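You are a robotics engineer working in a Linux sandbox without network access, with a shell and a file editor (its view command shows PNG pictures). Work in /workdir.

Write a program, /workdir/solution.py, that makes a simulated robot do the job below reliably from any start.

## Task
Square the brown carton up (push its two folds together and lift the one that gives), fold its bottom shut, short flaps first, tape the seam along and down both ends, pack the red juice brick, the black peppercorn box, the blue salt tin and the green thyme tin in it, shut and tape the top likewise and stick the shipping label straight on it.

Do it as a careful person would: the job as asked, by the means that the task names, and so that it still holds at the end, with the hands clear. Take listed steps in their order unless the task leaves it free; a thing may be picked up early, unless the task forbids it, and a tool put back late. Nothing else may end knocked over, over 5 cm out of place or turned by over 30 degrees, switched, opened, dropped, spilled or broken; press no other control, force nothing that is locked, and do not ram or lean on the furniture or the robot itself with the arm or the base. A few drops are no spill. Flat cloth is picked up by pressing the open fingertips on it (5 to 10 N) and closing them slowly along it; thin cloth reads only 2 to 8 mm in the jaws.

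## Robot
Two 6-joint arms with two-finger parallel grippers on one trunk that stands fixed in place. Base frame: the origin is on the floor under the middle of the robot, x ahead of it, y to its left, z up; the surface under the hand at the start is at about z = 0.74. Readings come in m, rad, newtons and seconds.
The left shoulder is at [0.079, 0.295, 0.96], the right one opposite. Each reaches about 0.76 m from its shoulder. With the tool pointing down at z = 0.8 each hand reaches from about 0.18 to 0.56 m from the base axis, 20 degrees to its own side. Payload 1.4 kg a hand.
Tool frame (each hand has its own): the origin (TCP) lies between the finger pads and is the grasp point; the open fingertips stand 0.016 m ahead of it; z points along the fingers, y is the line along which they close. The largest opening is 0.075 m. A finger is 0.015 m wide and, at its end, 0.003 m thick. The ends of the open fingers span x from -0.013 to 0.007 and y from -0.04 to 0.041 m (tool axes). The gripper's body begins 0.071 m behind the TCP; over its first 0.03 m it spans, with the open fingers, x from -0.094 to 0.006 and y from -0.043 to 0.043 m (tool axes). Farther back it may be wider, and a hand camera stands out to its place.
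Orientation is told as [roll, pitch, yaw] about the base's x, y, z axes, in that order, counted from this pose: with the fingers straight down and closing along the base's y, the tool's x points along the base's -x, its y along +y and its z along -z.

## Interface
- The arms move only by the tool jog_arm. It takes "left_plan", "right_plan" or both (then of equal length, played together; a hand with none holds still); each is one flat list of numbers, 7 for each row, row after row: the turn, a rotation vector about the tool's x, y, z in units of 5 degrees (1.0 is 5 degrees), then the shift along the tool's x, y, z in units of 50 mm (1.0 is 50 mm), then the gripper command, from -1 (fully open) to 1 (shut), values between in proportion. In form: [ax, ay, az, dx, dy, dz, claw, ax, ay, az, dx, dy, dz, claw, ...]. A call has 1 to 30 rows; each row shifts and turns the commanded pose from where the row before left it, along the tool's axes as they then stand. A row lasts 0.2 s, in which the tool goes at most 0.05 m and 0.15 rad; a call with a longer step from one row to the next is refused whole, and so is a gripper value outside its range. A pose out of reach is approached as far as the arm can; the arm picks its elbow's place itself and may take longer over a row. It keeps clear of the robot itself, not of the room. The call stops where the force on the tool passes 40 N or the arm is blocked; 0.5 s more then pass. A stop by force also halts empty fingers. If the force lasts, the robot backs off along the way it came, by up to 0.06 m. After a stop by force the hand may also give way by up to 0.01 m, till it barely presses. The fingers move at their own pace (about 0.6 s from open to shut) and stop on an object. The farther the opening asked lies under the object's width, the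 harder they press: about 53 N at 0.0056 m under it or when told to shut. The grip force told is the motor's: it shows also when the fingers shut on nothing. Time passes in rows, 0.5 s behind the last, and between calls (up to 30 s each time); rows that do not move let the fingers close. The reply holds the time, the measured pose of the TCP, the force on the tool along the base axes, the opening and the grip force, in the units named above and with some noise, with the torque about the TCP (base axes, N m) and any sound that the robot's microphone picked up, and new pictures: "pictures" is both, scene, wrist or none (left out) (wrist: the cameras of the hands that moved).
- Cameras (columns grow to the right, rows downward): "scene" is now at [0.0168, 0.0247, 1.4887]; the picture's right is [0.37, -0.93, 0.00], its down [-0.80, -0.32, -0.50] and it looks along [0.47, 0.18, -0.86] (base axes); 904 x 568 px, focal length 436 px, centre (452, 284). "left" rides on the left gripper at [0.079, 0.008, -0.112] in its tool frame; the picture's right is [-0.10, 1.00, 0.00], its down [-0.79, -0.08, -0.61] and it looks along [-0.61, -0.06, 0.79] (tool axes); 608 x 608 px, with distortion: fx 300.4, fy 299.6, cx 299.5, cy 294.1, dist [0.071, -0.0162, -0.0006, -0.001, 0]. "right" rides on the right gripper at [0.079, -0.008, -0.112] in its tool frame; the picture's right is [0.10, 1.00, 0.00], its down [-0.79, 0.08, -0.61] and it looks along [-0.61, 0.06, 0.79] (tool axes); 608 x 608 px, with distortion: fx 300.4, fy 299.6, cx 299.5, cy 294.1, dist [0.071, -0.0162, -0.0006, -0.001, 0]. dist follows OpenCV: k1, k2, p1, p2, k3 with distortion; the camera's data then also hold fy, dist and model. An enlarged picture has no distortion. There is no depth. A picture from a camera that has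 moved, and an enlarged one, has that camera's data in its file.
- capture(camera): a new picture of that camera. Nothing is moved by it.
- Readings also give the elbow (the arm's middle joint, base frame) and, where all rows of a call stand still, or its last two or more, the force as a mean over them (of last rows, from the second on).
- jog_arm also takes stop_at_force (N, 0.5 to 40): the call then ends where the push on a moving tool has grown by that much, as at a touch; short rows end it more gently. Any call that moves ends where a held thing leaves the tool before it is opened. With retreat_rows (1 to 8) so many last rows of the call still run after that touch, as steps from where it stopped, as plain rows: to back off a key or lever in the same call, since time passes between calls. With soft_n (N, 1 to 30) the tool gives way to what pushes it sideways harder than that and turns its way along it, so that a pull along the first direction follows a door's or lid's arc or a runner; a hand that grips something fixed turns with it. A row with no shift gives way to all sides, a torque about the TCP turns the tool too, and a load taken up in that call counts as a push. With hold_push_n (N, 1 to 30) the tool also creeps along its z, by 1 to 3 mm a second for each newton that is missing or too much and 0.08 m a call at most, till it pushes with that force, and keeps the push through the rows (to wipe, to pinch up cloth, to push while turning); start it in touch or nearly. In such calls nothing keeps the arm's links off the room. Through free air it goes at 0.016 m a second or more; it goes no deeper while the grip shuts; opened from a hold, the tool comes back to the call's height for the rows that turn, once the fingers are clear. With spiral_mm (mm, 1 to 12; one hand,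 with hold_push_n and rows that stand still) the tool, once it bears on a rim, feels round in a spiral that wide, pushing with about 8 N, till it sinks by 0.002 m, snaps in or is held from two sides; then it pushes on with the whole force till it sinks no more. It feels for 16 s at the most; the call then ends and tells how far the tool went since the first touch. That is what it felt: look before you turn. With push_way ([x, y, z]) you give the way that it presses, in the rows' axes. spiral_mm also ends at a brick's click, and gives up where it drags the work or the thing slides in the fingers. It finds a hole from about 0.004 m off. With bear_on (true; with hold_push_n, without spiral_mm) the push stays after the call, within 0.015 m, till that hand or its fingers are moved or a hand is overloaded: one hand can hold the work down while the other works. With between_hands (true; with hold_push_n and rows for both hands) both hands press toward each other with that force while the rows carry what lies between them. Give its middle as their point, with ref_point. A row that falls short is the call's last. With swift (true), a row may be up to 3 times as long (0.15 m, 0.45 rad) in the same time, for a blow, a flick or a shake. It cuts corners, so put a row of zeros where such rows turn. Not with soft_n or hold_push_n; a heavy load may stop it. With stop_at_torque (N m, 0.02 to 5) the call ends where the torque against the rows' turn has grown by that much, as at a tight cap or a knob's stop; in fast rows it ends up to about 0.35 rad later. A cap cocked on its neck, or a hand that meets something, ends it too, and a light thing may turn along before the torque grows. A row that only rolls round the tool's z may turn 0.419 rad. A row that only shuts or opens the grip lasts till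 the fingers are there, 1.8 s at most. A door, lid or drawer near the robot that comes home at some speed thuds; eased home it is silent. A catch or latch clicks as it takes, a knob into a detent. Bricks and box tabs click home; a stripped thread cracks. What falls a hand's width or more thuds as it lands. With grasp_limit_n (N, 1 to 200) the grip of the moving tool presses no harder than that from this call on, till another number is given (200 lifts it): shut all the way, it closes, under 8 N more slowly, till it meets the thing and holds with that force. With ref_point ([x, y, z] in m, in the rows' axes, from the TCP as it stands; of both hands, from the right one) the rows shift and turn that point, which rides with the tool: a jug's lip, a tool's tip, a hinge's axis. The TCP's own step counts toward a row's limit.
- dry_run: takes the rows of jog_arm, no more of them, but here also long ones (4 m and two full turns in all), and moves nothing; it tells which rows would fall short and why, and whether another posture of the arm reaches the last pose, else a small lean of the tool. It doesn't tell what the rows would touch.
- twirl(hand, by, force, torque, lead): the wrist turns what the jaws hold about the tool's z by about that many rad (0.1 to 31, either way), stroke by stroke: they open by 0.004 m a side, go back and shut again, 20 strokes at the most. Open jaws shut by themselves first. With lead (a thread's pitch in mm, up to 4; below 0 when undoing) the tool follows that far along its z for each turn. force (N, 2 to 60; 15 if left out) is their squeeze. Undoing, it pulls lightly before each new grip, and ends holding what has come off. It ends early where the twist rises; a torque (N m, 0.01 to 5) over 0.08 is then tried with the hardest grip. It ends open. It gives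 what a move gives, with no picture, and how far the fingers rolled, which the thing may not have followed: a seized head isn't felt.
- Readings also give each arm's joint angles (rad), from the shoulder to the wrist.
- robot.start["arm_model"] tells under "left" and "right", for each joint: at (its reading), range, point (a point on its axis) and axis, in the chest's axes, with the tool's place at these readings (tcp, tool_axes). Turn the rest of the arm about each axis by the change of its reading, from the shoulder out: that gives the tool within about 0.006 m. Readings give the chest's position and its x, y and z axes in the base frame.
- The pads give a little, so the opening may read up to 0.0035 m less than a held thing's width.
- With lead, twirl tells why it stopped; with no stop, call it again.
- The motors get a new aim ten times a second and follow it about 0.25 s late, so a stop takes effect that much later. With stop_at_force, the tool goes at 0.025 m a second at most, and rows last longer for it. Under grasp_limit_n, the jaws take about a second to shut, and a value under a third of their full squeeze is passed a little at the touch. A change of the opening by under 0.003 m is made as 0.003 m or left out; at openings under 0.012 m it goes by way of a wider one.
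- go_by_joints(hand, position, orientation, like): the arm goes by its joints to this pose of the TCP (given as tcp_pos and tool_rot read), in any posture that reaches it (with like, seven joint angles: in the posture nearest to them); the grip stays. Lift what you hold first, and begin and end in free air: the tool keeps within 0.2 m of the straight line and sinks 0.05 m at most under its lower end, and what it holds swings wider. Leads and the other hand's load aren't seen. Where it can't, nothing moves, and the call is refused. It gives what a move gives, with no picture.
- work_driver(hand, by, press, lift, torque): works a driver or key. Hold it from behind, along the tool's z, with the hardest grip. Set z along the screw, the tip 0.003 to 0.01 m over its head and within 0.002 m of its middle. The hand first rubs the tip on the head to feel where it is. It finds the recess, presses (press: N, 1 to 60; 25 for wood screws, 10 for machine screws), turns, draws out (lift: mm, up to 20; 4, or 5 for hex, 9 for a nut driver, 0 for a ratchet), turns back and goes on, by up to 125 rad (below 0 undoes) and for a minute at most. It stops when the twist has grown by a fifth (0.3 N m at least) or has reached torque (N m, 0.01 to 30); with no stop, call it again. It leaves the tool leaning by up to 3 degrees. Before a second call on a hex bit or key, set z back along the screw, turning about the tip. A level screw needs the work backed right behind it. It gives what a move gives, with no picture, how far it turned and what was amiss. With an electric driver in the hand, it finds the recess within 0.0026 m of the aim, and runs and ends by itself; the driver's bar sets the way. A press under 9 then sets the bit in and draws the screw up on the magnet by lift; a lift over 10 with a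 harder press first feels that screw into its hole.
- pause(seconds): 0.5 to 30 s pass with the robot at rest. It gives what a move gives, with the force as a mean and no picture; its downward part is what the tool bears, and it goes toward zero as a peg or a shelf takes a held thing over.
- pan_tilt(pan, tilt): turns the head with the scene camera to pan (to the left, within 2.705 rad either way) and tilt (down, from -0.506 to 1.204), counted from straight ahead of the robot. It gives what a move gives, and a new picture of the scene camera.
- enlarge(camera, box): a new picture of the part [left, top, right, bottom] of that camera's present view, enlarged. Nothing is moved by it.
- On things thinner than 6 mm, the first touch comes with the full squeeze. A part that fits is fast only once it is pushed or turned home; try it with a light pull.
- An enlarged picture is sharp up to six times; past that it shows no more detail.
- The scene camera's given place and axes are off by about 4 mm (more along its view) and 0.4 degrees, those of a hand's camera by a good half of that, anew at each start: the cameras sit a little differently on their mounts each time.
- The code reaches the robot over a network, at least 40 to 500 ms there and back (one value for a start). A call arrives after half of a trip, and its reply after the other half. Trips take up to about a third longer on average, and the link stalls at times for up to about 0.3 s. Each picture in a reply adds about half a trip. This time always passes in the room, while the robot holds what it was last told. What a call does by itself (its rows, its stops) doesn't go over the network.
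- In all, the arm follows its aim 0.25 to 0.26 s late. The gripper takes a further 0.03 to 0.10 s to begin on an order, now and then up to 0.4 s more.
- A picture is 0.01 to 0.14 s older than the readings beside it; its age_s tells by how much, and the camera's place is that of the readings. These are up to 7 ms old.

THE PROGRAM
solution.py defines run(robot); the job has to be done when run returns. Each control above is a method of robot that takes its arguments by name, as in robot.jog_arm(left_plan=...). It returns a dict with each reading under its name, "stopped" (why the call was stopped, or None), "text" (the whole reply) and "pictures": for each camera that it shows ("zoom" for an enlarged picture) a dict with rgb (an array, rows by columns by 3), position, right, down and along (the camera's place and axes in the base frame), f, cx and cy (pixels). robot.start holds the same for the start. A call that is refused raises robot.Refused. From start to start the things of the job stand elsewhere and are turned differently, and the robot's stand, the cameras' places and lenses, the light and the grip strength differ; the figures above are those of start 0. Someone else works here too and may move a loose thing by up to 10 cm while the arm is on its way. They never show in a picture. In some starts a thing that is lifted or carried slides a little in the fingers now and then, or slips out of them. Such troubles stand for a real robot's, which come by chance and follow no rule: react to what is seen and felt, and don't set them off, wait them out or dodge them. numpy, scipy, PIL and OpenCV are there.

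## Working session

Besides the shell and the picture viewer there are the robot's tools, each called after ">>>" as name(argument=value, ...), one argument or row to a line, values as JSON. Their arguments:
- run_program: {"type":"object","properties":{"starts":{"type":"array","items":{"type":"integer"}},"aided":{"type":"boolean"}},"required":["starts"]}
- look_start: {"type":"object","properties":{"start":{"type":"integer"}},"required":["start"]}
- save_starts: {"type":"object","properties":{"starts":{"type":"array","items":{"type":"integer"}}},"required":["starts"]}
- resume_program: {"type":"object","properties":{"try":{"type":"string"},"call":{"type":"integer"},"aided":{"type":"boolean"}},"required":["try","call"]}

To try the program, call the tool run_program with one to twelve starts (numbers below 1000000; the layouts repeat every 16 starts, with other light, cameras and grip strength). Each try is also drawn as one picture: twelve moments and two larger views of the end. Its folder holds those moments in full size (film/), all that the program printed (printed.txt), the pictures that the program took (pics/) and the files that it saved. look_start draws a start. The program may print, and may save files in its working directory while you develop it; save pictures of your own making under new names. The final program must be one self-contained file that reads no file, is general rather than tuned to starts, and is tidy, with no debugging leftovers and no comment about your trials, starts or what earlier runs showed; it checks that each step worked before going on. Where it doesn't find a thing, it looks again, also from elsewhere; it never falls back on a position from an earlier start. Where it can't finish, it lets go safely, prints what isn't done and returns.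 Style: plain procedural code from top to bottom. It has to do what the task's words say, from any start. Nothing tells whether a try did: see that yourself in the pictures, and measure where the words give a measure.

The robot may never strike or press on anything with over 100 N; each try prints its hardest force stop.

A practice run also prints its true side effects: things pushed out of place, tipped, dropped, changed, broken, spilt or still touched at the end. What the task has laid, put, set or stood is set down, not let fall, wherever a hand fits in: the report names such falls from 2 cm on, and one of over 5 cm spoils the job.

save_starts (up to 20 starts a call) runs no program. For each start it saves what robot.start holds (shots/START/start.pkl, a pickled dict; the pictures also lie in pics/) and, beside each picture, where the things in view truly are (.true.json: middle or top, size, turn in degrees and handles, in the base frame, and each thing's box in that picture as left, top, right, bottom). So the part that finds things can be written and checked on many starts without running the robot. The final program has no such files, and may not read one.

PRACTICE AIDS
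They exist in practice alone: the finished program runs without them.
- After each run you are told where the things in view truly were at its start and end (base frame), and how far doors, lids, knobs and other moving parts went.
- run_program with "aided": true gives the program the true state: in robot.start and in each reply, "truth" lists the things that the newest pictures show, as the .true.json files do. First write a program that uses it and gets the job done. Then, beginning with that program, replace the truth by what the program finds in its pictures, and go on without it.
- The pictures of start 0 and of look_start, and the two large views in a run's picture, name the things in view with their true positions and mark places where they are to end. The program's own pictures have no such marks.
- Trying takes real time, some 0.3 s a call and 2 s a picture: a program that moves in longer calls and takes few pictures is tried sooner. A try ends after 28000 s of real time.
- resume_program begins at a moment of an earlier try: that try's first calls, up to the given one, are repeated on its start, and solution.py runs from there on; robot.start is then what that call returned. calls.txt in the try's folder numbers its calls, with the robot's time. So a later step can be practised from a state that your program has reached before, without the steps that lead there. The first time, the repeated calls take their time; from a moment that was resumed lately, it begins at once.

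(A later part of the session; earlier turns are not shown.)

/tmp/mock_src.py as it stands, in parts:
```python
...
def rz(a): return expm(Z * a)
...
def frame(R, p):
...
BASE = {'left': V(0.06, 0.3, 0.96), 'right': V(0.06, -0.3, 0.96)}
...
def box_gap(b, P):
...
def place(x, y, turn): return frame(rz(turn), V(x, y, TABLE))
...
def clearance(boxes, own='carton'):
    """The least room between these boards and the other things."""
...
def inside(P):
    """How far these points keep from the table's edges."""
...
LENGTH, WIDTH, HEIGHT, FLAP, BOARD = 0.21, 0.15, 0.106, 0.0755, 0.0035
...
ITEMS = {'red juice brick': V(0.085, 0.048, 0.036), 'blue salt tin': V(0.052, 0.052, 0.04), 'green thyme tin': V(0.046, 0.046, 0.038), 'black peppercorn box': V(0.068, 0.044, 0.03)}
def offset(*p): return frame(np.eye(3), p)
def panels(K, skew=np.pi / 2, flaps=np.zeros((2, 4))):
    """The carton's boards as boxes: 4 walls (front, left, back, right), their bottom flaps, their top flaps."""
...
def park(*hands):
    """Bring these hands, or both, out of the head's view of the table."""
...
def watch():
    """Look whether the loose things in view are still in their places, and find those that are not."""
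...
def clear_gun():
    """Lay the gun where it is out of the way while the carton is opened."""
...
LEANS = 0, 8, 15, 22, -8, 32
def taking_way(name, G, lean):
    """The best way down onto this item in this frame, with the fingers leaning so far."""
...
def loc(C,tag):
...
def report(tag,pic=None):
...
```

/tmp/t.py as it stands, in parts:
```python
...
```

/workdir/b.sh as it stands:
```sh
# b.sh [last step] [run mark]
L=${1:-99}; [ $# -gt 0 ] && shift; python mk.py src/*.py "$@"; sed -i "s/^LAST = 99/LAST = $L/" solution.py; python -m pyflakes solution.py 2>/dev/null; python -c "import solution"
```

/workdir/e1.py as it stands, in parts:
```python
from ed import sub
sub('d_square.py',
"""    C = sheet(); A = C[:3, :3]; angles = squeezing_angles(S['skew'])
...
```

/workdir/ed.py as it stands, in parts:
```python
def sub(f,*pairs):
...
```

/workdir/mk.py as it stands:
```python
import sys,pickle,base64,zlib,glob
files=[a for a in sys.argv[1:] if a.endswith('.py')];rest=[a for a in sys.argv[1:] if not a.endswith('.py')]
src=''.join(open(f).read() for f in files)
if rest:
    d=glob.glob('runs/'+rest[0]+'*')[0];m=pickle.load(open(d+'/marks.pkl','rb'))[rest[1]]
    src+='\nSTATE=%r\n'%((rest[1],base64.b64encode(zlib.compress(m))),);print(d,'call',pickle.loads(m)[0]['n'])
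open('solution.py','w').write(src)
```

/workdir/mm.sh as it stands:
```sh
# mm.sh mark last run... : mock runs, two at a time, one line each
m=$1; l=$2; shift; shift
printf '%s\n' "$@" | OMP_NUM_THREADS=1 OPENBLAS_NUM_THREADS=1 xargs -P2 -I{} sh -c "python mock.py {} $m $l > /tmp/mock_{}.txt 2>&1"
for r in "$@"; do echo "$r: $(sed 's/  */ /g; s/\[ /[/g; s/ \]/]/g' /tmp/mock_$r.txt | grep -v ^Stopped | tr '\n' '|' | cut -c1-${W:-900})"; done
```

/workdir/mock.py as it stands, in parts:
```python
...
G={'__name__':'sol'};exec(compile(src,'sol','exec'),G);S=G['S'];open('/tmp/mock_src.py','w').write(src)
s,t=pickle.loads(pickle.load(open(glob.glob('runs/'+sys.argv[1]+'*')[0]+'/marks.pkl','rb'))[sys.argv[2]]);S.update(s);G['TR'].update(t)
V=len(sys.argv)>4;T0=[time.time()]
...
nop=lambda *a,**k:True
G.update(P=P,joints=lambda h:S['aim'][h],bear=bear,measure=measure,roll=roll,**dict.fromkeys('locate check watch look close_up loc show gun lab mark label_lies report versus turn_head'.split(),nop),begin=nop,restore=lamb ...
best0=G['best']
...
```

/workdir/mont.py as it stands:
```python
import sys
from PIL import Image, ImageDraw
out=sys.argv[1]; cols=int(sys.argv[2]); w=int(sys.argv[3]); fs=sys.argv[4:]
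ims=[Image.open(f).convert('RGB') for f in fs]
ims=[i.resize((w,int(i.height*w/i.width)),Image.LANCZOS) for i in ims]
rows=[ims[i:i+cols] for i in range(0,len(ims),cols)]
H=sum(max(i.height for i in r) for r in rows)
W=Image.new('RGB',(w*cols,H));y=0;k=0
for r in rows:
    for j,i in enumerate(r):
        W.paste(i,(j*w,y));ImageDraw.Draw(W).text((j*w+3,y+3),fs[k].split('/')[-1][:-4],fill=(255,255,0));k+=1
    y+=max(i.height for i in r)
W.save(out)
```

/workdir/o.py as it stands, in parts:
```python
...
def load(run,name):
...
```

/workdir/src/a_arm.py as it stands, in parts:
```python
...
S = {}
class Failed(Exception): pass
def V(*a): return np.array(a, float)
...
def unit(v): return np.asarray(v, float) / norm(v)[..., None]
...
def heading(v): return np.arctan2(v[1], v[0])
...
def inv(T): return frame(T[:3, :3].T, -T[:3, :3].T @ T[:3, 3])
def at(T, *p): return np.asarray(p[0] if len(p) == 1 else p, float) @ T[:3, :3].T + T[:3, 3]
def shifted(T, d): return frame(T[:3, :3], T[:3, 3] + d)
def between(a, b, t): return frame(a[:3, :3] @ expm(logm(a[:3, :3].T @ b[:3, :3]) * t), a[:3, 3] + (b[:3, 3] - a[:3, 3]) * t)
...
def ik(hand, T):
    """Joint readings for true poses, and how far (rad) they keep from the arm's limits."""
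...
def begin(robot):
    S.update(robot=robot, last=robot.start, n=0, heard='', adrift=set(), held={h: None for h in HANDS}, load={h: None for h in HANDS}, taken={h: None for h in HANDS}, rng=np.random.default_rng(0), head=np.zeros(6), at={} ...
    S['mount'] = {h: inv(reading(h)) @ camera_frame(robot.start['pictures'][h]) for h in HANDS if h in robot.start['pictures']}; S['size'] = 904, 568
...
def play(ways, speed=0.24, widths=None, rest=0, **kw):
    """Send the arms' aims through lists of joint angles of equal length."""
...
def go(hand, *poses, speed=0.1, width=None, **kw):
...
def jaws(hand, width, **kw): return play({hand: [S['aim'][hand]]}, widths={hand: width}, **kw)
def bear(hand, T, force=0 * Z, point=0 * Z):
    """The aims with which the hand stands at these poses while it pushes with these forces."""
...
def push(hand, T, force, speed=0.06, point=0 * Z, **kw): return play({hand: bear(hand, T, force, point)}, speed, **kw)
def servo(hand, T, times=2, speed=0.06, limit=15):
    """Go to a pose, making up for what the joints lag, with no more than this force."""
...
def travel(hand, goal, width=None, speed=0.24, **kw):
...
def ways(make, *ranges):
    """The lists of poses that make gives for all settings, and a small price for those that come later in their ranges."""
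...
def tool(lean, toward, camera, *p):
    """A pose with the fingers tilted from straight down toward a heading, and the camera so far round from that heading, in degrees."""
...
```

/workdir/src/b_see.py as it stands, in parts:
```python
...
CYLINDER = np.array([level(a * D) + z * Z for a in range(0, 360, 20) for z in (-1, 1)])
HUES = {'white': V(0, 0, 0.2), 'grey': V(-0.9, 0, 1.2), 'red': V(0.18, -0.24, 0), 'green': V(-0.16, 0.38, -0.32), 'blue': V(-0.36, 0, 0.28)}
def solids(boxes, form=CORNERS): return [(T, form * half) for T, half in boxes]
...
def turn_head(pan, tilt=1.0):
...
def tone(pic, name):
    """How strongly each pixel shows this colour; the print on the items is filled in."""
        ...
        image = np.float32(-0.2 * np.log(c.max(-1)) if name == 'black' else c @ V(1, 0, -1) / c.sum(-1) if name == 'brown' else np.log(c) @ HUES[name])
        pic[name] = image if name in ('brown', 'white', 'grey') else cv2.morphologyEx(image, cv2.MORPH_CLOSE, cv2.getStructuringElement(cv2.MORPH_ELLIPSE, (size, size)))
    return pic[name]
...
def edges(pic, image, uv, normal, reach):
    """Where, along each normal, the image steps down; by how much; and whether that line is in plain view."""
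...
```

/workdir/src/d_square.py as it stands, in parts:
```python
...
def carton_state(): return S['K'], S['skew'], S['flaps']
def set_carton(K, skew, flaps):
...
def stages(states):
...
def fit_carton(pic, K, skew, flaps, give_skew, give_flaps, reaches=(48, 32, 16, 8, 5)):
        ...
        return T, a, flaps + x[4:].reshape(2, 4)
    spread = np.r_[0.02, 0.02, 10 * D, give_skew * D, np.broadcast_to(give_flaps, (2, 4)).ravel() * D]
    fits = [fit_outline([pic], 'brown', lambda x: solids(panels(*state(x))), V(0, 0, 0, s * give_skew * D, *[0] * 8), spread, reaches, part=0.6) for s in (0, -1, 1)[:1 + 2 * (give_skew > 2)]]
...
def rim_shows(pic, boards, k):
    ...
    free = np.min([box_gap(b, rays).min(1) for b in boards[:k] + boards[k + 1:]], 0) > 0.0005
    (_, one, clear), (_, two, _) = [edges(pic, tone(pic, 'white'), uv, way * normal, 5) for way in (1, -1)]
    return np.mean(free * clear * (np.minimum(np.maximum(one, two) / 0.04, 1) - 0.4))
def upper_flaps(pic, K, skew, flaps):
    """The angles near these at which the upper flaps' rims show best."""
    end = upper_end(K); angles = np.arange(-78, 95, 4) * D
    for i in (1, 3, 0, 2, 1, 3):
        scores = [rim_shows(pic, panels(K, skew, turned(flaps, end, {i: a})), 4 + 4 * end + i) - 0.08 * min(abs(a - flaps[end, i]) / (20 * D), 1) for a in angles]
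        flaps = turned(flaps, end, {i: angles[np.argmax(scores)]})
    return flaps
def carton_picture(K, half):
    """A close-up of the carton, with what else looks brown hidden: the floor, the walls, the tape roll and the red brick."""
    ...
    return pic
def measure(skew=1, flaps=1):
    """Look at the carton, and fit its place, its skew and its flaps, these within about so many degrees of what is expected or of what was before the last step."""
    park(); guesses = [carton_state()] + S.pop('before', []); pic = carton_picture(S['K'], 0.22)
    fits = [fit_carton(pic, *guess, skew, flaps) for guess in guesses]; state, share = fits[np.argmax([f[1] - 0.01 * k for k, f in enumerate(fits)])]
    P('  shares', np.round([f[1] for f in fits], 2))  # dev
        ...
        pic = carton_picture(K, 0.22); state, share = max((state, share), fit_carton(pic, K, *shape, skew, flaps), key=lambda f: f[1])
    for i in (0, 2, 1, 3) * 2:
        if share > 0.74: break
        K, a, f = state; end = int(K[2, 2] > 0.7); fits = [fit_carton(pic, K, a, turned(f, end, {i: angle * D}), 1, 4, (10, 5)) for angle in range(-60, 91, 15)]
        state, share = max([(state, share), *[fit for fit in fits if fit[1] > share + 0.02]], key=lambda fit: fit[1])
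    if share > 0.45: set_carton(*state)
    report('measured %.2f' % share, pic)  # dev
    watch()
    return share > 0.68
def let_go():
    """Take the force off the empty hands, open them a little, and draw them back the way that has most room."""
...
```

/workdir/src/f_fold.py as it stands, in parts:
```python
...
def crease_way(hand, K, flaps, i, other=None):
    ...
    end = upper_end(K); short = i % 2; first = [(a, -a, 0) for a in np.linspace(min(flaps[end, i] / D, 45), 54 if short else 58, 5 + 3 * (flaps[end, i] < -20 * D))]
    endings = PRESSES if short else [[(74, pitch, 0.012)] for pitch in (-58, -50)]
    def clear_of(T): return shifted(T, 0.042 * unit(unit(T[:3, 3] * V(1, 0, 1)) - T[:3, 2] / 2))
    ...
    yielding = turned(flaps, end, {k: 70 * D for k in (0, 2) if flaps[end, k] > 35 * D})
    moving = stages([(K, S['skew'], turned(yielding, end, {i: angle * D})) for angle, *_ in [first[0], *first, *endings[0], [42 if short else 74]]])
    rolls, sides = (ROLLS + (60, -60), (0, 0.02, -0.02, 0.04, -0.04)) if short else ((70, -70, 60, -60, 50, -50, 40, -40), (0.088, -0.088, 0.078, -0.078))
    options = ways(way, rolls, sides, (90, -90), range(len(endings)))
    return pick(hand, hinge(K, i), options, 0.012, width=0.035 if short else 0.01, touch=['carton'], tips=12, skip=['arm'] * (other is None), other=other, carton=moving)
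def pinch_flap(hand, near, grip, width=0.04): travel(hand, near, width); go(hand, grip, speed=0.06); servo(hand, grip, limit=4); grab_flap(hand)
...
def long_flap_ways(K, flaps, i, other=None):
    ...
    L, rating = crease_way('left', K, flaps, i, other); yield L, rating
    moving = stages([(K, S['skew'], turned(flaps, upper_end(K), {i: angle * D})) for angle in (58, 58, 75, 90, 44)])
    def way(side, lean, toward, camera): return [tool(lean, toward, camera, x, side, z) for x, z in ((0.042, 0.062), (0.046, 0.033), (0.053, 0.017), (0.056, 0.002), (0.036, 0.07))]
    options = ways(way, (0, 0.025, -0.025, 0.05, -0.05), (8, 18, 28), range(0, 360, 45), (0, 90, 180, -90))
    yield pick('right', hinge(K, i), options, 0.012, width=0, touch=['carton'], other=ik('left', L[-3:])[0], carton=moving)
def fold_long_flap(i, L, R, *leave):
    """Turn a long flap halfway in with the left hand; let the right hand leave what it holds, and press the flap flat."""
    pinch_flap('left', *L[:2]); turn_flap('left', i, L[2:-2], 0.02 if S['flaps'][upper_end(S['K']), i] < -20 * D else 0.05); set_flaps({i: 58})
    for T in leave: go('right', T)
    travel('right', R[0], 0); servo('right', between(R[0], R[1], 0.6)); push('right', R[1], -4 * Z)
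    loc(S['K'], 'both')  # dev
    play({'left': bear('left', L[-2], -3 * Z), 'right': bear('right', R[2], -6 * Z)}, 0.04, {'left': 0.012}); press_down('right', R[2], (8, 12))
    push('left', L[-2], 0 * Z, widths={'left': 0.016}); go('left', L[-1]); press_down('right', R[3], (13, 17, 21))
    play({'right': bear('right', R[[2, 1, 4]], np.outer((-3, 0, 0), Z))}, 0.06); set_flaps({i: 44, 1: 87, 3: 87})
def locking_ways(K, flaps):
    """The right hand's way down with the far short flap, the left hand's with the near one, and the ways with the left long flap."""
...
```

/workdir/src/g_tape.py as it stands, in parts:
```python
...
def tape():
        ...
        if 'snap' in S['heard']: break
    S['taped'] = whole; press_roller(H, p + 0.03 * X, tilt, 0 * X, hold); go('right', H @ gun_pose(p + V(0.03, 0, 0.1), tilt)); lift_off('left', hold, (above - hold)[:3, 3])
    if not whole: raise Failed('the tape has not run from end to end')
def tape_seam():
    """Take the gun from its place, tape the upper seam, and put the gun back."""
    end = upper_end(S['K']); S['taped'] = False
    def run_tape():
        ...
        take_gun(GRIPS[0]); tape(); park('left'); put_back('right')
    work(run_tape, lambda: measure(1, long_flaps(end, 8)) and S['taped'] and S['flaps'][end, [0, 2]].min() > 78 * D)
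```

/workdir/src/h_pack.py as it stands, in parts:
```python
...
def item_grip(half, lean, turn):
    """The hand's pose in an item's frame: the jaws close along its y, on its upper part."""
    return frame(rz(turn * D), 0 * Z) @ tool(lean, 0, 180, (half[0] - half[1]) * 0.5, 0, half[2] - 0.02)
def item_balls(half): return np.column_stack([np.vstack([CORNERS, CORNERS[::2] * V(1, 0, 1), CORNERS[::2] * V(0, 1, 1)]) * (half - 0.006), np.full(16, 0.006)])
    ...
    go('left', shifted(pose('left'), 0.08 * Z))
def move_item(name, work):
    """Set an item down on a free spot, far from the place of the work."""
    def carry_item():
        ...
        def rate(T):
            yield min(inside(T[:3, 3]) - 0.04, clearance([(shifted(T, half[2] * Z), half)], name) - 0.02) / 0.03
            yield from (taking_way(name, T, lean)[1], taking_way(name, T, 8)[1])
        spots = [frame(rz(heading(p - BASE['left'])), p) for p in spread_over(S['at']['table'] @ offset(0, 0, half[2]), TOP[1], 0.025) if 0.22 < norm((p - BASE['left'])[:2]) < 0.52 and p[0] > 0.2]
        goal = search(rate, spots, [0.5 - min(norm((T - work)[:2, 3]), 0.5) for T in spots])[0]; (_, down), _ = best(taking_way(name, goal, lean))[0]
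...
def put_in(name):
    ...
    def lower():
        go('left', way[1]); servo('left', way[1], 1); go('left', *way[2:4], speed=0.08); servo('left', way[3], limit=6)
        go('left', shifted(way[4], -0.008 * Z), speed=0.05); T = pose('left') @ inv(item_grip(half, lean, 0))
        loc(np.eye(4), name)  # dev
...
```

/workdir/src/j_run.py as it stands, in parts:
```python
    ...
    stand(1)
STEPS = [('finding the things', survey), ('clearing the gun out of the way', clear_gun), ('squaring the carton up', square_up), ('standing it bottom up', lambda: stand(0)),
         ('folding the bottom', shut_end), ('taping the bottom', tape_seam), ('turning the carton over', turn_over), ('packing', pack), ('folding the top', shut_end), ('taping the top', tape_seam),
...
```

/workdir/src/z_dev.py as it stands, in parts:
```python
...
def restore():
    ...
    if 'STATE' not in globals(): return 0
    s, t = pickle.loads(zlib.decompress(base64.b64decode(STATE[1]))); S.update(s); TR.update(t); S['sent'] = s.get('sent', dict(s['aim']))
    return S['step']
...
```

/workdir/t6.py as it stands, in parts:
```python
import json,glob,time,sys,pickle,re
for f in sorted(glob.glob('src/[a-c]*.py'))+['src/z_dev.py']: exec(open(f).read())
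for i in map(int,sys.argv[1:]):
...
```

```bash
cd /workdir && grep -a -B4 "^   item" runs/098_start20/log.txt runs/098_start17/log.txt -h | grep -av "^   T" | sed "s/'size'.*'foot_top_z'/ftz/; s/'box'.*}//" | cut -c1-250 | head -42
```

```text
#510 t=824.2 l p=[0.4083 0.0013 0.776 ] F=[-0.1  0.4 -1.2] o=0.0480
       l [0.408 0.001 0.776] [-0.1  0.4 -1.2] r [ 0.311 -0.374  1.14 ] [-0.2 -0.4 -0.2]
#511 t=825.5 l p=[0.4086 0.0013 0.7759] F=[-0.1  0.4 -1.2] o=0.0580
   item {'name': 'red juice brick', 'centre': [0.397, 0.005, 0.765], ftz: [0.747, 0.783]} [0.399 0.004 0.777]
--
#532 t=854.9 l p=[ 0.3817 -0.0594  0.7764] F=[-0.7 -1.3 -3.5] o=0.0432
       l [ 0.382 -0.059  0.776] [-0.7 -1.3 -3.5] r [ 0.31  -0.374  1.139] [-0.2 -0.4 -0.1]
#533 t=855.7 l p=[ 0.3806 -0.0587  0.7728] F=[-0.6 -0.8 -2.4] o=0.0544
   item {'name': 'black peppercorn box', 'centre': [0.38, -0.058, 0.762], ftz: [0.747, 0.777]} [ 0.376 -0.056  0.781]
--
#576 t=911.5 l p=[ 0.4732 -0.0213  0.7771] F=[ 0.   0.1 -0.6] o=0.0512
       l [ 0.473 -0.021  0.777] [ 0.   0.1 -0.6] r [ 0.311 -0.374  1.14 ] [ 0.   0.1 -0.1]
#577 t=912.7 l p=[ 0.4732 -0.0219  0.7759] F=[-0.3  0.3 -0.2] o=0.0624
   item {'name': 'blue salt tin', 'centre': [0.471, -0.02, 0.767], ftz: [0.743, 0.791]} [ 0.473 -0.021  0.777]
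--
#598 t=943.4 l p=[ 0.4571 -0.0848  0.7852] F=[ 0.7 -1.5 -3.5] o=0.0448
       l [ 0.457 -0.085  0.785] [ 0.7 -1.5 -3.5] r [ 0.311 -0.374  1.14 ] [ 0.1  0.1 -0.3]
#599 t=944.6 l p=[ 0.4566 -0.0847  0.7818] F=[ 0.3 -0.8 -2.4] o=0.0556
   item {'name': 'green thyme tin', 'centre': [0.464, -0.094, 0.766], ftz: [0.747, 0.785]} [ 0.457 -0.084  0.786]
--
#609 t=995.4 l p=[0.3951 0.0056 0.775 ] F=[-0.1  0.5 -1.8] o=0.0479
       l [0.395 0.006 0.775] [-0.1  0.5 -1.8] r [ 0.322 -0.38   1.156] [-0.8  0.1  0.4]
#610 t=996.8 l p=[0.3953 0.0058 0.7745] F=[-0.1  0.5 -1.6] o=0.0580
   item {'name': 'red juice brick', 'centre': [0.386, 0.007, 0.765], ftz: [0.747, 0.783]} [0.387 0.008 0.779]
--
#650 t=1054.1 l p=[ 0.3735 -0.0571  0.7743] F=[-0.6 -1.2 -3.2] o=0.0436
       l [ 0.374 -0.057  0.774] [-0.6 -1.2 -3.2] r [ 0.321 -0.38   1.155] [-0.9  0.1  0.6]
#651 t=1055.4 l p=[ 0.3727 -0.0578  0.7731] F=[-0.5 -0.7 -2.7] o=0.0544
   item {'name': 'black peppercorn box', 'centre': [0.367, -0.057, 0.762], ftz: [0.747, 0.777]} [ 0.368 -0.055  0.779]
--
#672 t=1087.3 l p=[ 0.4666 -0.0207  0.7825] F=[ 0.6  0.3 -2.1] o=0.0511
       l [ 0.467 -0.021  0.782] [ 0.6  0.3 -2.1] r [ 0.321 -0.38   1.155] [-0.8  0.1  0.5]
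#673 t=1088.6 l p=[ 0.4661 -0.0207  0.7817] F=[ 0.6  0.3 -1.9] o=0.0619
   item {'name': 'blue salt tin', 'centre': [0.469, -0.02, 0.767], ftz: [0.747, 0.787]} [ 0.467 -0.021  0.782]
--
#716 t=1147.7 l p=[ 0.448  -0.0831  0.7873] F=[ 1.1 -2.4 -4.8] o=0.0450
       l [ 0.448 -0.083  0.787] [ 1.1 -2.4 -4.8] r [ 0.322 -0.379  1.154] [-0.3  0.2  0.4]
#717 t=1149.1 l p=[ 0.4465 -0.0819  0.7823] F=[ 0.5 -1.3 -3.1] o=0.0558
   item {'name': 'green thyme tin', 'centre': [0.451, -0.089, 0.766], ftz: [0.747, 0.785]} [ 0.448 -0.083  0.788]
```

```bash
cd /workdir && python - <<'E'
from ed import sub
sub('d_square.py',
'''    (_, one, clear), (_, two, _) = [edges(pic, tone(pic, 'white'), uv, way * normal, 5) for way in (1, -1)]
    return np.mean(free * clear * (np.minimum(np.maximum(one, two) / 0.04, 1) - 0.4))''',
'''    (_, one, clear), (_, two, _) = [edges(pic, tone(pic, 'bright'), uv, way * normal, 8) for way in (1, -1)]
    return np.mean(free * clear * (np.minimum(np.maximum(one, two) / 0.3, 1) - 0.4))''',
'''def upper_flaps(pic, K, skew, flaps):
    """The angles near these at which the upper flaps' rims show best."""
    end = upper_end(K); angles = np.arange(-78, 95, 4) * D
    for i in (1, 3, 0, 2, 1, 3):
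        scores = [rim_shows(pic, panels(K, skew, turned(flaps, end, {i: a})), 4 + 4 * end + i) - 0.08 * min(abs(a - flaps[end, i]) / (20 * D), 1) for a in angles]
        flaps = turned(flaps, end, {i: angles[np.argmax(scores)]})
    return flaps
''','''def short_flaps(pic, K, skew, flaps):
    """The flaps with the upper short ones put right, as these hardly show in the outline: the near one by its rim, and folded ones by the long flaps on them."""
    end = upper_end(K); near = ends(K)[0]; long = flaps[end, [0, 2]].max() / D
    angle = max(V(-56, -50, -44, -4, 0, 4, 40, 46, 52) * D, key=lambda a: rim_shows(pic, panels(K, skew, turned(flaps, end, {near: a})), 4 + 4 * end + near))
    if long < 0.5 * flaps[end, near] / D - 40 or long < 5 and abs(angle - flaps[end, near]) > 25 * D: flaps = turned(flaps, end, {near: angle})
    return turned(flaps, end, {i: np.interp(long, (4, 8, 30, 45, 90), (48, 62, 82, 87, 90)) * D for i in (1, 3) if flaps[end, i] > 25 * D})
'''.replace('long < 0.5 * flaps[end, near] / D - 40 or long < 5','long < 5'),
'''    spread = np.r_[0.02, 0.02, 10 * D, give_skew * D, np.broadcast_to(give_flaps, (2, 4)).ravel() * D]''',
'''    give_skew = 0.01 if S['taped'].any() else give_skew
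    spread = np.r_[0.02, 0.02, 10 * D, give_skew * D, np.where(S['taped'][:, None], 0.01, give_flaps * np.ones((2, 4))).ravel() * D]''',
'''    for i in (0, 2, 1, 3) * 2:
        if share > 0.74: break
        K, a, f = state; end = int(K[2, 2] > 0.7); fits''','''    for i in (0, 2, 1, 3) * 2:
        K, a, f = state; end = int(K[2, 2] > 0.7)
        if share > 0.74 or S['taped'][end]: break
        fits''',
'''    if share > 0.45: set_carton(*state)
    report('measured %.2f' % share, pic)  # dev
    watch()
    return share > 0.68
''','''    if share > 0.55: set_carton(*state[:2], short_flaps(pic, *state) if abs(state[0][2, 2]) > 0.7 else state[2])
    report('measured %.2f' % share, pic)  # dev
    return share > 0.55
def measure(skew=1, flaps=1):
    """Look at the carton, also with the head turned if need be, and then at the loose things."""
    park(); guesses = [carton_state()] + S.pop('before', [])
    for turn in (0, 0.35, -0.35):
        if turn: turn_head(heading(S['K'][:3, 3]) + turn, 1.1)
        if carton_shows(guesses, skew + 10 * abs(turn), flaps + 20 * abs(turn)): break
    else: raise Failed('the carton cannot be made out')
    if turn: turn_head(S['pan'])
    watch()
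    return True
''',
'''def measure(skew=1, flaps=1):
    """Look at the carton, and fit its place, its skew and its flaps, these within about so many degrees of what is expected or of what was before the last step."""
    park(); guesses = [carton_state()] + S.pop('before', []); pic = carton_picture(S['K'], 0.22)
''','''def carton_shows(guesses, skew, flaps):
    """Fit the carton's place, its skew and its flaps to a close-up, these within about so many degrees of one of the guesses; gives whether it fits."""
    pic = carton_picture(S['K'], 0.22)
''')
sub('b_see.py',"'grey': V(-0.9, 0, 1.2),","'bright': V(0.4, 0.4, 0.2), 'grey': V(-0.9, 0, 1.2),","('brown', 'white', 'grey')","('brown', 'white', 'bright', 'grey')")
sub('a_arm.py',"at={}, kind={})","at={}, kind={}, taped=np.zeros(2, bool))")
sub('g_tape.py',"S['taped'] = whole; press","S['whole'] = whole; press","S['taped'] = False","S['whole'] = False",
"and S['taped'] and S['flaps'][end, [0, 2]].min() > 78 * D)","and S['whole'] and S['flaps'][end, [0, 2]].min() > 78 * D)\n    S['taped'][end] = True; set_carton(S['K'], 90 * D, turned(S['flaps'], end, dict.fromkeys(range(4), 90 * D)))")
sub('f_fold.py',
"endings = PRESSES if short else [[(74, pitch, 0.012)] for pitch in (-58, -50)]","endings = PRESSES if short else [[(last, -last, 0)] for last in (74, 70, 66, 62)]",
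"[42 if short else 74]]])","[42 if short else 66]]])",
"    options = ways(way, rolls, sides, (90, -90), range(len(endings)))\n","    poses, prices, which = ways(way, rolls, sides, (90, -90), range(len(endings))); options = poses, prices + (not short) * 0.0012 * (np.arange(len(poses)) % 4), which\n",
'''    moving = stages([(K, S['skew'], turned(flaps, upper_end(K), {i: angle * D})) for angle in (58, 58, 75, 90, 44)])
    def way(side, lean, toward, camera): return [tool(lean, toward, camera, x, side, z) for x, z in ((0.042, 0.062), (0.046, 0.033), (0.053, 0.017), (0.056, 0.002), (0.036, 0.07))]
''','''    turn = unit(at(inv(hinge(K, i)), L[-2][:3, 3]) * V(1, 0, 1)); on = 0.055 * turn + 0.002 * Z
    moving = stages([(K, S['skew'], turned(flaps, upper_end(K), {i: angle})) for angle in (np.arccos(turn[2]), np.arccos(turn[2]), 90 * D, 44 * D)])
    def way(side, lean, toward, camera): return [tool(lean, toward, camera, p + side * Y) for p in (on + 0.035 * Z, on, V(0.056, 0, 0.002), V(0.036, 0, 0.07))]
''',
"other=ik('left', L[-3:])[0], carton=moving)","other=ik('left', L[-2:])[0], carton=moving)",
'''    pinch_flap('left', *L[:2]); turn_flap('left', i, L[2:-2], 0.02 if S['flaps'][upper_end(S['K']), i] < -20 * D else 0.05); set_flaps({i: 58})
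    for T in leave: go('right', T)
    travel('right', R[0], 0); servo('right', between(R[0], R[1], 0.6)); push('right', R[1], -4 * Z)
    loc(S['K'], 'both')  # dev
    play({'left': bear('left', L[-2], -3 * Z), 'right': bear('right', R[2], -6 * Z)}, 0.04, {'left': 0.012}); press_down('right', R[2], (8, 12))
    push('left', L[-2], 0 * Z, widths={'left': 0.016}); go('left', L[-1]); press_down('right', R[3], (13, 17, 21))
    play({'right': bear('right', R[[2, 1, 4]], np.outer((-3, 0, 0), Z))}, 0.06); set_flaps({i: 44, 1: 87, 3: 87})
''','''    lever = 0.02 if S['flaps'][upper_end(S['K']), i] < -20 * D else 0.05
    pinch_flap('left', *L[:2]); turn_flap('left', i, L[2:-2], lever); set_flaps({i: 58})
    for T in leave: go('right', T)
    turn_flap('left', i, L[-2:-1], lever); set_flaps({i: 66})
    travel('right', R[0], 0); servo('right', between(R[0], R[1], 0.6)); push('right', R[1], -6 * Z)
    loc(S['K'], 'both')  # dev
    push('left', L[-2], 0 * Z); jaws('left', 0.014); go('left', L[-1]); press_down('right', R[2], (13, 17, 21))
    play({'right': bear('right', R[[1, 3]], np.outer((-2, 0), Z))}, 0.06); set_flaps({i: 44, 1: 87, 3: 87})
''')
sub('h_pack.py',"0, half[2] - 0.02)","0, half[2] - 0.017)",
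"        go('left', shifted(way[4], -0.008 * Z), speed=0.05); T =","        go('left', way[4], speed=0.05); push('left', shifted(way[4], -0.012 * Z), -3 * Z); T =")
E
cat > /tmp/t2.py <<'E'
from o import *
load('098_start20','spread'); S['taped']=np.zeros(2,bool); S['quiet']=False
for n in SLOTS:
    print(n); list(packing_ways(n,8))
E
cp /tmp/t2.py t2_.py; python t2_.py | cut -c1-200; cp /tmp/t.py t_.py; python t_.py | cut -c1-220
```

```text
red juice brick
  chose left [180] 0.008 {}
  chose left [np.float64(12.0), 0, -10, 0.006] 0.0046 {'carton': ((0.005), 4)}
black peppercorn box
  chose left [0] 0.008 {}
  chose left [np.float64(-17.0), 6, 0, 0.006] 0.0083 {'carton': ((0.008), 2)}
blue salt tin
  chose left [0] 0.0036 {'label': ((0.004), 1)}
  chose left [np.float64(12.0), -6, 0, -0.006] 0.0024 {'reach': ((0.03), 3, [-0.8, 1.2, 0.5, 1.3, 0.3, -0.3]), 'carton': ((0.002), 3)}
green thyme tin
  chose left [0] 0.008 {}
  chose left [np.float64(-17.0), -6, 0, -0.006] 0.0021 {'carton': ((0.002), 3)}
  chose right [(0, 0), np.float64(-20.0), np.float64(0.034), 90] 0.004 {}
  chose left [(45, 45), 0, np.float64(0.012), -90] 0.008 {}
  chose left [70, -0.088, -90, 0] 0.012 {}
  chose right [0, 18, 135, -90] 0.012 {}
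  chose left [-70, 0.088, 90, 0] 0.012 {}
  chose right [0, 18, 0, 90] 0.012 {}
0 0.415 -0.045 162 [1. 1. 1. 1.] right [1. 1.] 0.6
0 0.4 -0.045 162 [1. 1. 1. 1.] right [1. 1.] 0.6
0 0.43 -0.045 162 [1. 1. 1. 1.] right [1. 1.] 0.5
0 0.415 -0.085 162 [1. 1. 1. 1.] right [1. 1.] 0.5
0 0.415 -0.005 162 [1. 1. 1. 1.] right [1. 1.] 0.5
0 0.415 -0.045 155 [1. 1. 1. 1.] right [1. 1.] 0.6
0 0.415 -0.045 169 [1. 1. 1. 1.] right [1. 1.] 0.5
0 0.445 -0.045 162 [1. 1. 1. 1.] right [1. 1.] 0.5
0 0.43 -0.045 155 [1. 1. 1. 1.] right [1. 1.] 0.6
  chose right [(0, 0), np.float64(-20.0), np.float64(0.028), 90] 0.004 {}
  chose left [(45, 45), 0, np.float64(0.022), 90] 0.008 {}
  chose left [70, -0.078, -90, 3] -0.0021 {'self': ((-0.002), 9)}
  chose right [0, 8, 135, -90] 0.012 {}
  chose left [-40, 0.088, 90, 3] 0.006 {'carton': ((0.006), 6)}
  chose right [0, 8, 0, 90] 0.012 {}
1 0.415 -0.045 162 [ 1.   1.  -0.2  1. ] right [0.5 1. ] 0.7
1 0.4 -0.045 162 [ 1.   1.  -1.4  1. ] right [0.1 1. ] 0.7
1 0.43 -0.045 162 [1.  1.  0.5 1. ] right [0.7 1. ] 0.6
1 0.415 -0.085 162 [ 1.   1.  -0.2  1. ] right [0.5 1. ] 0.7
1 0.415 -0.005 162 [ 1.   1.  -0.2  1. ] right [0.5 1. ] 0.6
1 0.415 -0.045 155 [1. 1. 0. 1.] right [0.6 1. ] 0.7
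1 0.415 -0.045 169 [ 1.  1. -1.  1.] right [0.5 1. ] 0.6
1 0.445 -0.045 162 [1. 1. 1. 1.] right [0.7 1. ] 0.6
1 0.43 -0.045 155 [1.  1.  0.7 1. ] right [0.7 1. ] 0.7
```

```bash
cd /workdir && cat > t2_.py <<'E'
from o import *
for m in ('s2','s4','s6','s7','spread'):
    load('098_start21',m); S['taped']=np.zeros(2,bool); S['quiet']=True
    print(m,np.round(S['K'][:3,3],3),[(n.split()[0],np.round(S['at'][n][:2,3],2).tolist(),round(heading(S['at'][n][:3,0])/D),np.round([taking_way(n,S['things'][n][0][0],a)[1] for a in LEANS],1).tolist()) for n in SLOTS])
S['quiet']=False
load('098_start21','s7'); S['quiet']=False
for a in LEANS: taking_way('red juice brick',S['things']['red juice brick'][0][0],a)
E
python t2_.py | sed 's/np.float64//g' | cut -c1-420; python mont.py /tmp/m.jpg 2 800 $(ls runs/098_start21/pics/*scene.png | sed -n '12p') $(ls runs/098_start21/pics/*scene.png | tail -1)
```

```text
s2 [ 0.354 -0.074  0.746] [('red', [0.27, 0.16], 1, [1.0, -0.8, -2.6, -4.2, 1.0, -6.0]), ('black', [0.41, 0.28], 104, [1.0, 1.0, 1.0, 0.6, 1.0, -0.1]), ('blue', [0.41, 0.14], 0, [1.0, 1.0, 1.0, 1.0, 1.0, 1.0]), ('green', [0.26, 0.37], 0, [-0.9, -2.5, -1.2, 0.3, 0.4, 1.0])]
s4 [0.395 0.017 0.869] [('red', [0.27, 0.16], 1, [-5.0, -3.6, -4.4, -4.2, -3.3, -6.0]), ('black', [0.41, 0.28], 104, [1.0, 1.0, 1.0, 0.6, 1.0, -0.1]), ('blue', [0.25, -0.14], 0, [0.9, 0.9, 1.0, 1.0, 1.0, 1.0]), ('green', [0.26, 0.37], 0, [-0.9, -2.5, -1.2, 0.3, 0.4, 1.0])]
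s6 [0.4   0.015 0.869] [('red', [0.27, 0.16], 1, [-2.3, -2.0, -2.6, -4.2, -1.9, -6.0]), ('black', [0.41, 0.28], 104, [1.0, 1.0, 1.0, 0.6, 1.0, -0.1]), ('blue', [0.25, -0.14], 0, [0.9, 0.9, 1.0, 1.0, 1.0, 1.0]), ('green', [0.26, 0.37], 0, [-0.9, -2.5, -1.2, 0.3, 0.4, 1.0])]
s7 [ 0.432 -0.008  0.802] [('red', [0.27, 0.16], 1, [-1.6, -0.8, -2.6, -4.2, -0.8, -6.0]), ('black', [0.41, 0.28], 104, [1.0, 1.0, 1.0, 0.6, 1.0, -0.1]), ('blue', [0.25, -0.14], 0, [0.9, 0.9, 1.0, 1.0, 0.9, 1.0]), ('green', [0.26, 0.37], 0, [-0.9, -2.5, -1.2, 0.3, 0.4, 1.0])]
spread [ 0.427 -0.008  0.802] [('red', [0.27, 0.16], 1, [-1.4, -1.0, -2.6, -4.2, -3.9, -6.0]), ('black', [0.41, 0.28], 104, [1.0, 1.0, 1.0, 0.6, 1.0, -0.1]), ('blue', [0.25, -0.14], 0, [0.9, 0.9, 1.0, 1.0, 0.7, 1.0]), ('green', [0.26, 0.37], 0, [-0.9, -2.5, -1.2, 0.3, 0.4, 1.0])]
  chose left [0] -0.0132 {'carton': ((-0.013), 1)}
  chose left [0] -0.0061 {'self': ((-0.006), 1)}
  chose left [0] -0.0205 {'self': ((-0.021), 1)}
  chose left [0] -0.0332 {'self': ((-0.033), 1)}
  chose left [0] -0.0065 {'carton': ((-0.006), 1)}
  chose left [0] -0.0479 {'self': ((-0.048), 1)}
```

View /tmp/m.jpg

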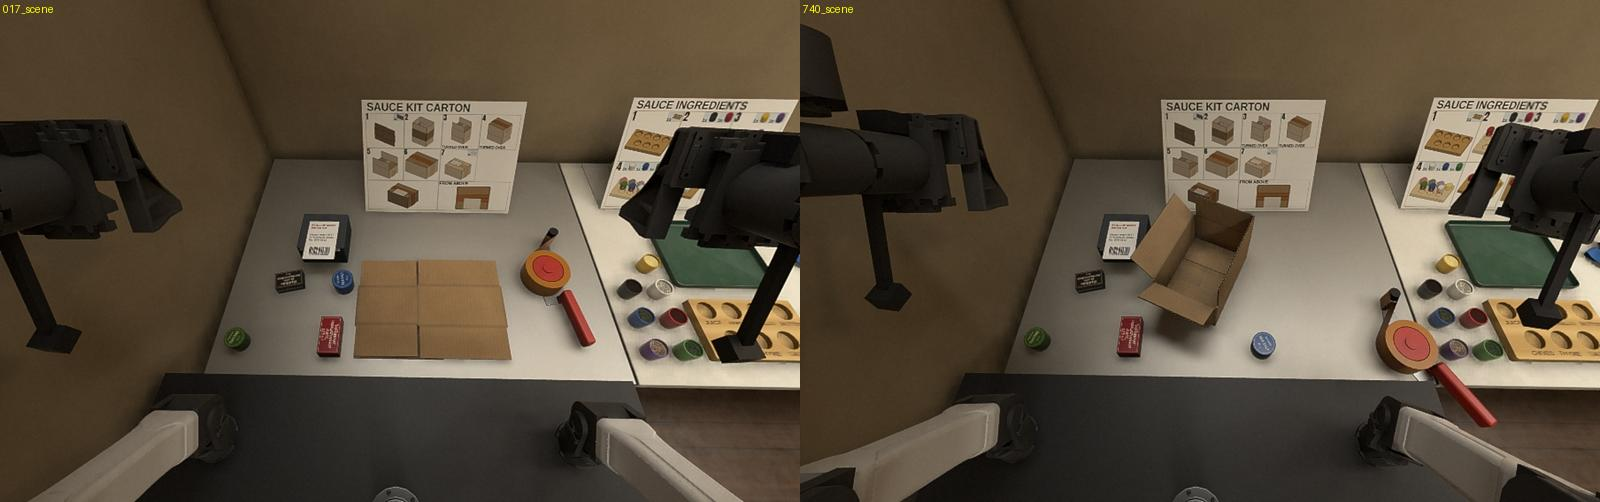

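```bash
cd /workdir && python - <<'E'
from ed import sub
sub('h_pack.py','''def move_item(name, work):
    """Set an item down on a free spot, far from the place of the work."""''','''# About where the carton will stand open for packing.
PACKING = place(0.44, -0.03, 160 * D) @ offset(0, 0, HEIGHT / 2 + BOARD)
def handy(name, G):
    """How well an item in this frame can be taken while the carton stands open for packing."""
    things = S['things']; S['things'] = dict(things, carton=panels(PACKING, 90 * D, V((90, 90, 90, 90), (-45, -52, 0, 0)) * D))
    rating = min(box_gap(b, G[:3, 3]) for b in S['things']['carton']) / 0.08, max(taking_way(name, G, lean)[1] for lean in LEANS); S['things'] = things
    return min(rating)
def clear_items():
    """Move the items that the carton would be in the way of later on."""
    for name in ITEMS:
        if handy(name, S['things'][name][0][0]) < 0.5: move_item(name, PACKING)
def move_item(name, work):
    """Set an item down on a free spot, far from the place of the work."""''',
"yield min(inside(T[:3, 3]) - 0.04, clearance([(shifted(T, half[2] * Z), half)], name) - 0.02) / 0.03\n            yield from (taking_way(name, T, lean)[1], taking_way(name, T, 8)[1])",
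"yield min(inside(T[:3, 3]) - 0.04, clearance([(shifted(T, half[2] * Z), half), (T, half)], name) - 0.015) / 0.02\n            yield taking_way(name, T, lean)[1]\n            yield handy(name, T)",
"spots = [frame(rz(heading(p - BASE['left'])), p) for p in","spots = [frame(rz(heading(p - BASE['left']) + turn), p) for turn in (0, np.pi)[:1 + (half[0] > half[1])] for p in".replace("for turn in (0, np.pi)[:1 + (half[0] > half[1])] ","for turn in (0, 0.6, -0.6)[:1 + 2 * int(half[0] > half[1])] "))
sub('j_run.py',"('clearing the gun out of the way', clear_gun)","('making room', lambda: (clear_items(), clear_gun()))")
sub('z_dev.py',"S['sent'] = s.get('sent', dict(s['aim']))","S['sent'] = s.get('sent', dict(s['aim'])); S['taped'] = s['taped'] if np.ndim(s.get('taped')) else np.array([s['step'] > 5, s['step'] > 9])")
E
sed -i "s/;S.update(s);G\['TR'\]/;S.update(s);S['taped']=s['taped'] if np.ndim(s.get('taped')) else np.array([s['step']>5,s['step']>9]);G['TR']/" mock.py; ls runs | grep -E "^09[01]"; sh b.sh && time sh mm.sh s1 99 091_start21 091_start17
```

```text
090_start16
090_start22
090_start26
091_start16
091_start17
091_start20
091_start21
091_start22
091_start30
091_start21:  item red juice brick [0.267 0.156] [0.476 0.357] 0| item blue salt tin [0.406 0.142] [0.301 0.281] 0| opening [0.46 -0.08] 8 1 []| gun spot [0.202 -0.477] 23 0.6 ready 1.0| opening spot [0.46 -0.08] 8 0.6| move left [0.42 -0.045 0.868] 165 1.0| low crease [0.4]| low crease [0.4]| low tip_over [3.2, 0.4, 1.0]| tip [0.43 0.] 0.3925011045983858| move right [0.435 -0.045 0.795] 160 0.49| low crease [0.4]|Traceback (most recent call last):| File "/workdir/mock.py", line 40, in <module>| G['run'](S['robot'])| ~~~~~~~~^^^^^^^^^^^^| File "sol", line 1413, in run| File "sol", line 697, in attempt| File "sol",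 line 1376, in stick_label| File "sol", line 705, in persist| File "sol", line 697, in attempt| File "sol", line 1362, in lay_label| File "sol", line 432, in refine| File "sol", line 432, in <genexpr>|TypeError: 'bool' object is not subscriptable|
091_start17:  opening [0.48 -0.055] 8 1 []| gun spot [0.261 -0.427] 26 0.72 ready 0.7| opening spot [0.48 -0.03] 8 0.96| move left [0.42 -0.045 0.868] 160 1.0| low crease [0.4]| low crease [0.4]| tip [0.43 0.02] 1| move left [0.435 -0.025 0.795] 155 0.9| item black peppercorn box [0.452 0.229] [0.336 0.408] 32| low put_in [0.3, 0.0]| low take_item [0.3]|Traceback (most recent call last):| File "/workdir/mock.py", line 40, in <module>| G['run'](S['robot'])| ~~~~~~~~^^^^^^^^^^^^| File "sol", line 1413, in run| File "sol", line 697, in attempt| File "sol", line 1376, in stick_label| File "sol", line 705, in persist| File "sol", line 697, in attempt| File "sol", line 1362, in lay_label| File "sol", line 432, in refine| File "sol", line 432, in <genexpr>|TypeError: 'bool' object is not subscriptable|
real	2m15.775s
user	4m10.048s
sys	0m7.187s
```

```bash
cd /workdir && sed -i "s/^G.update(P=P,/G.update(refine=lambda pics,c,b,T,*a:(T,1),P=P,/" mock.py && sh b.sh
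```

```text
(no output)
```

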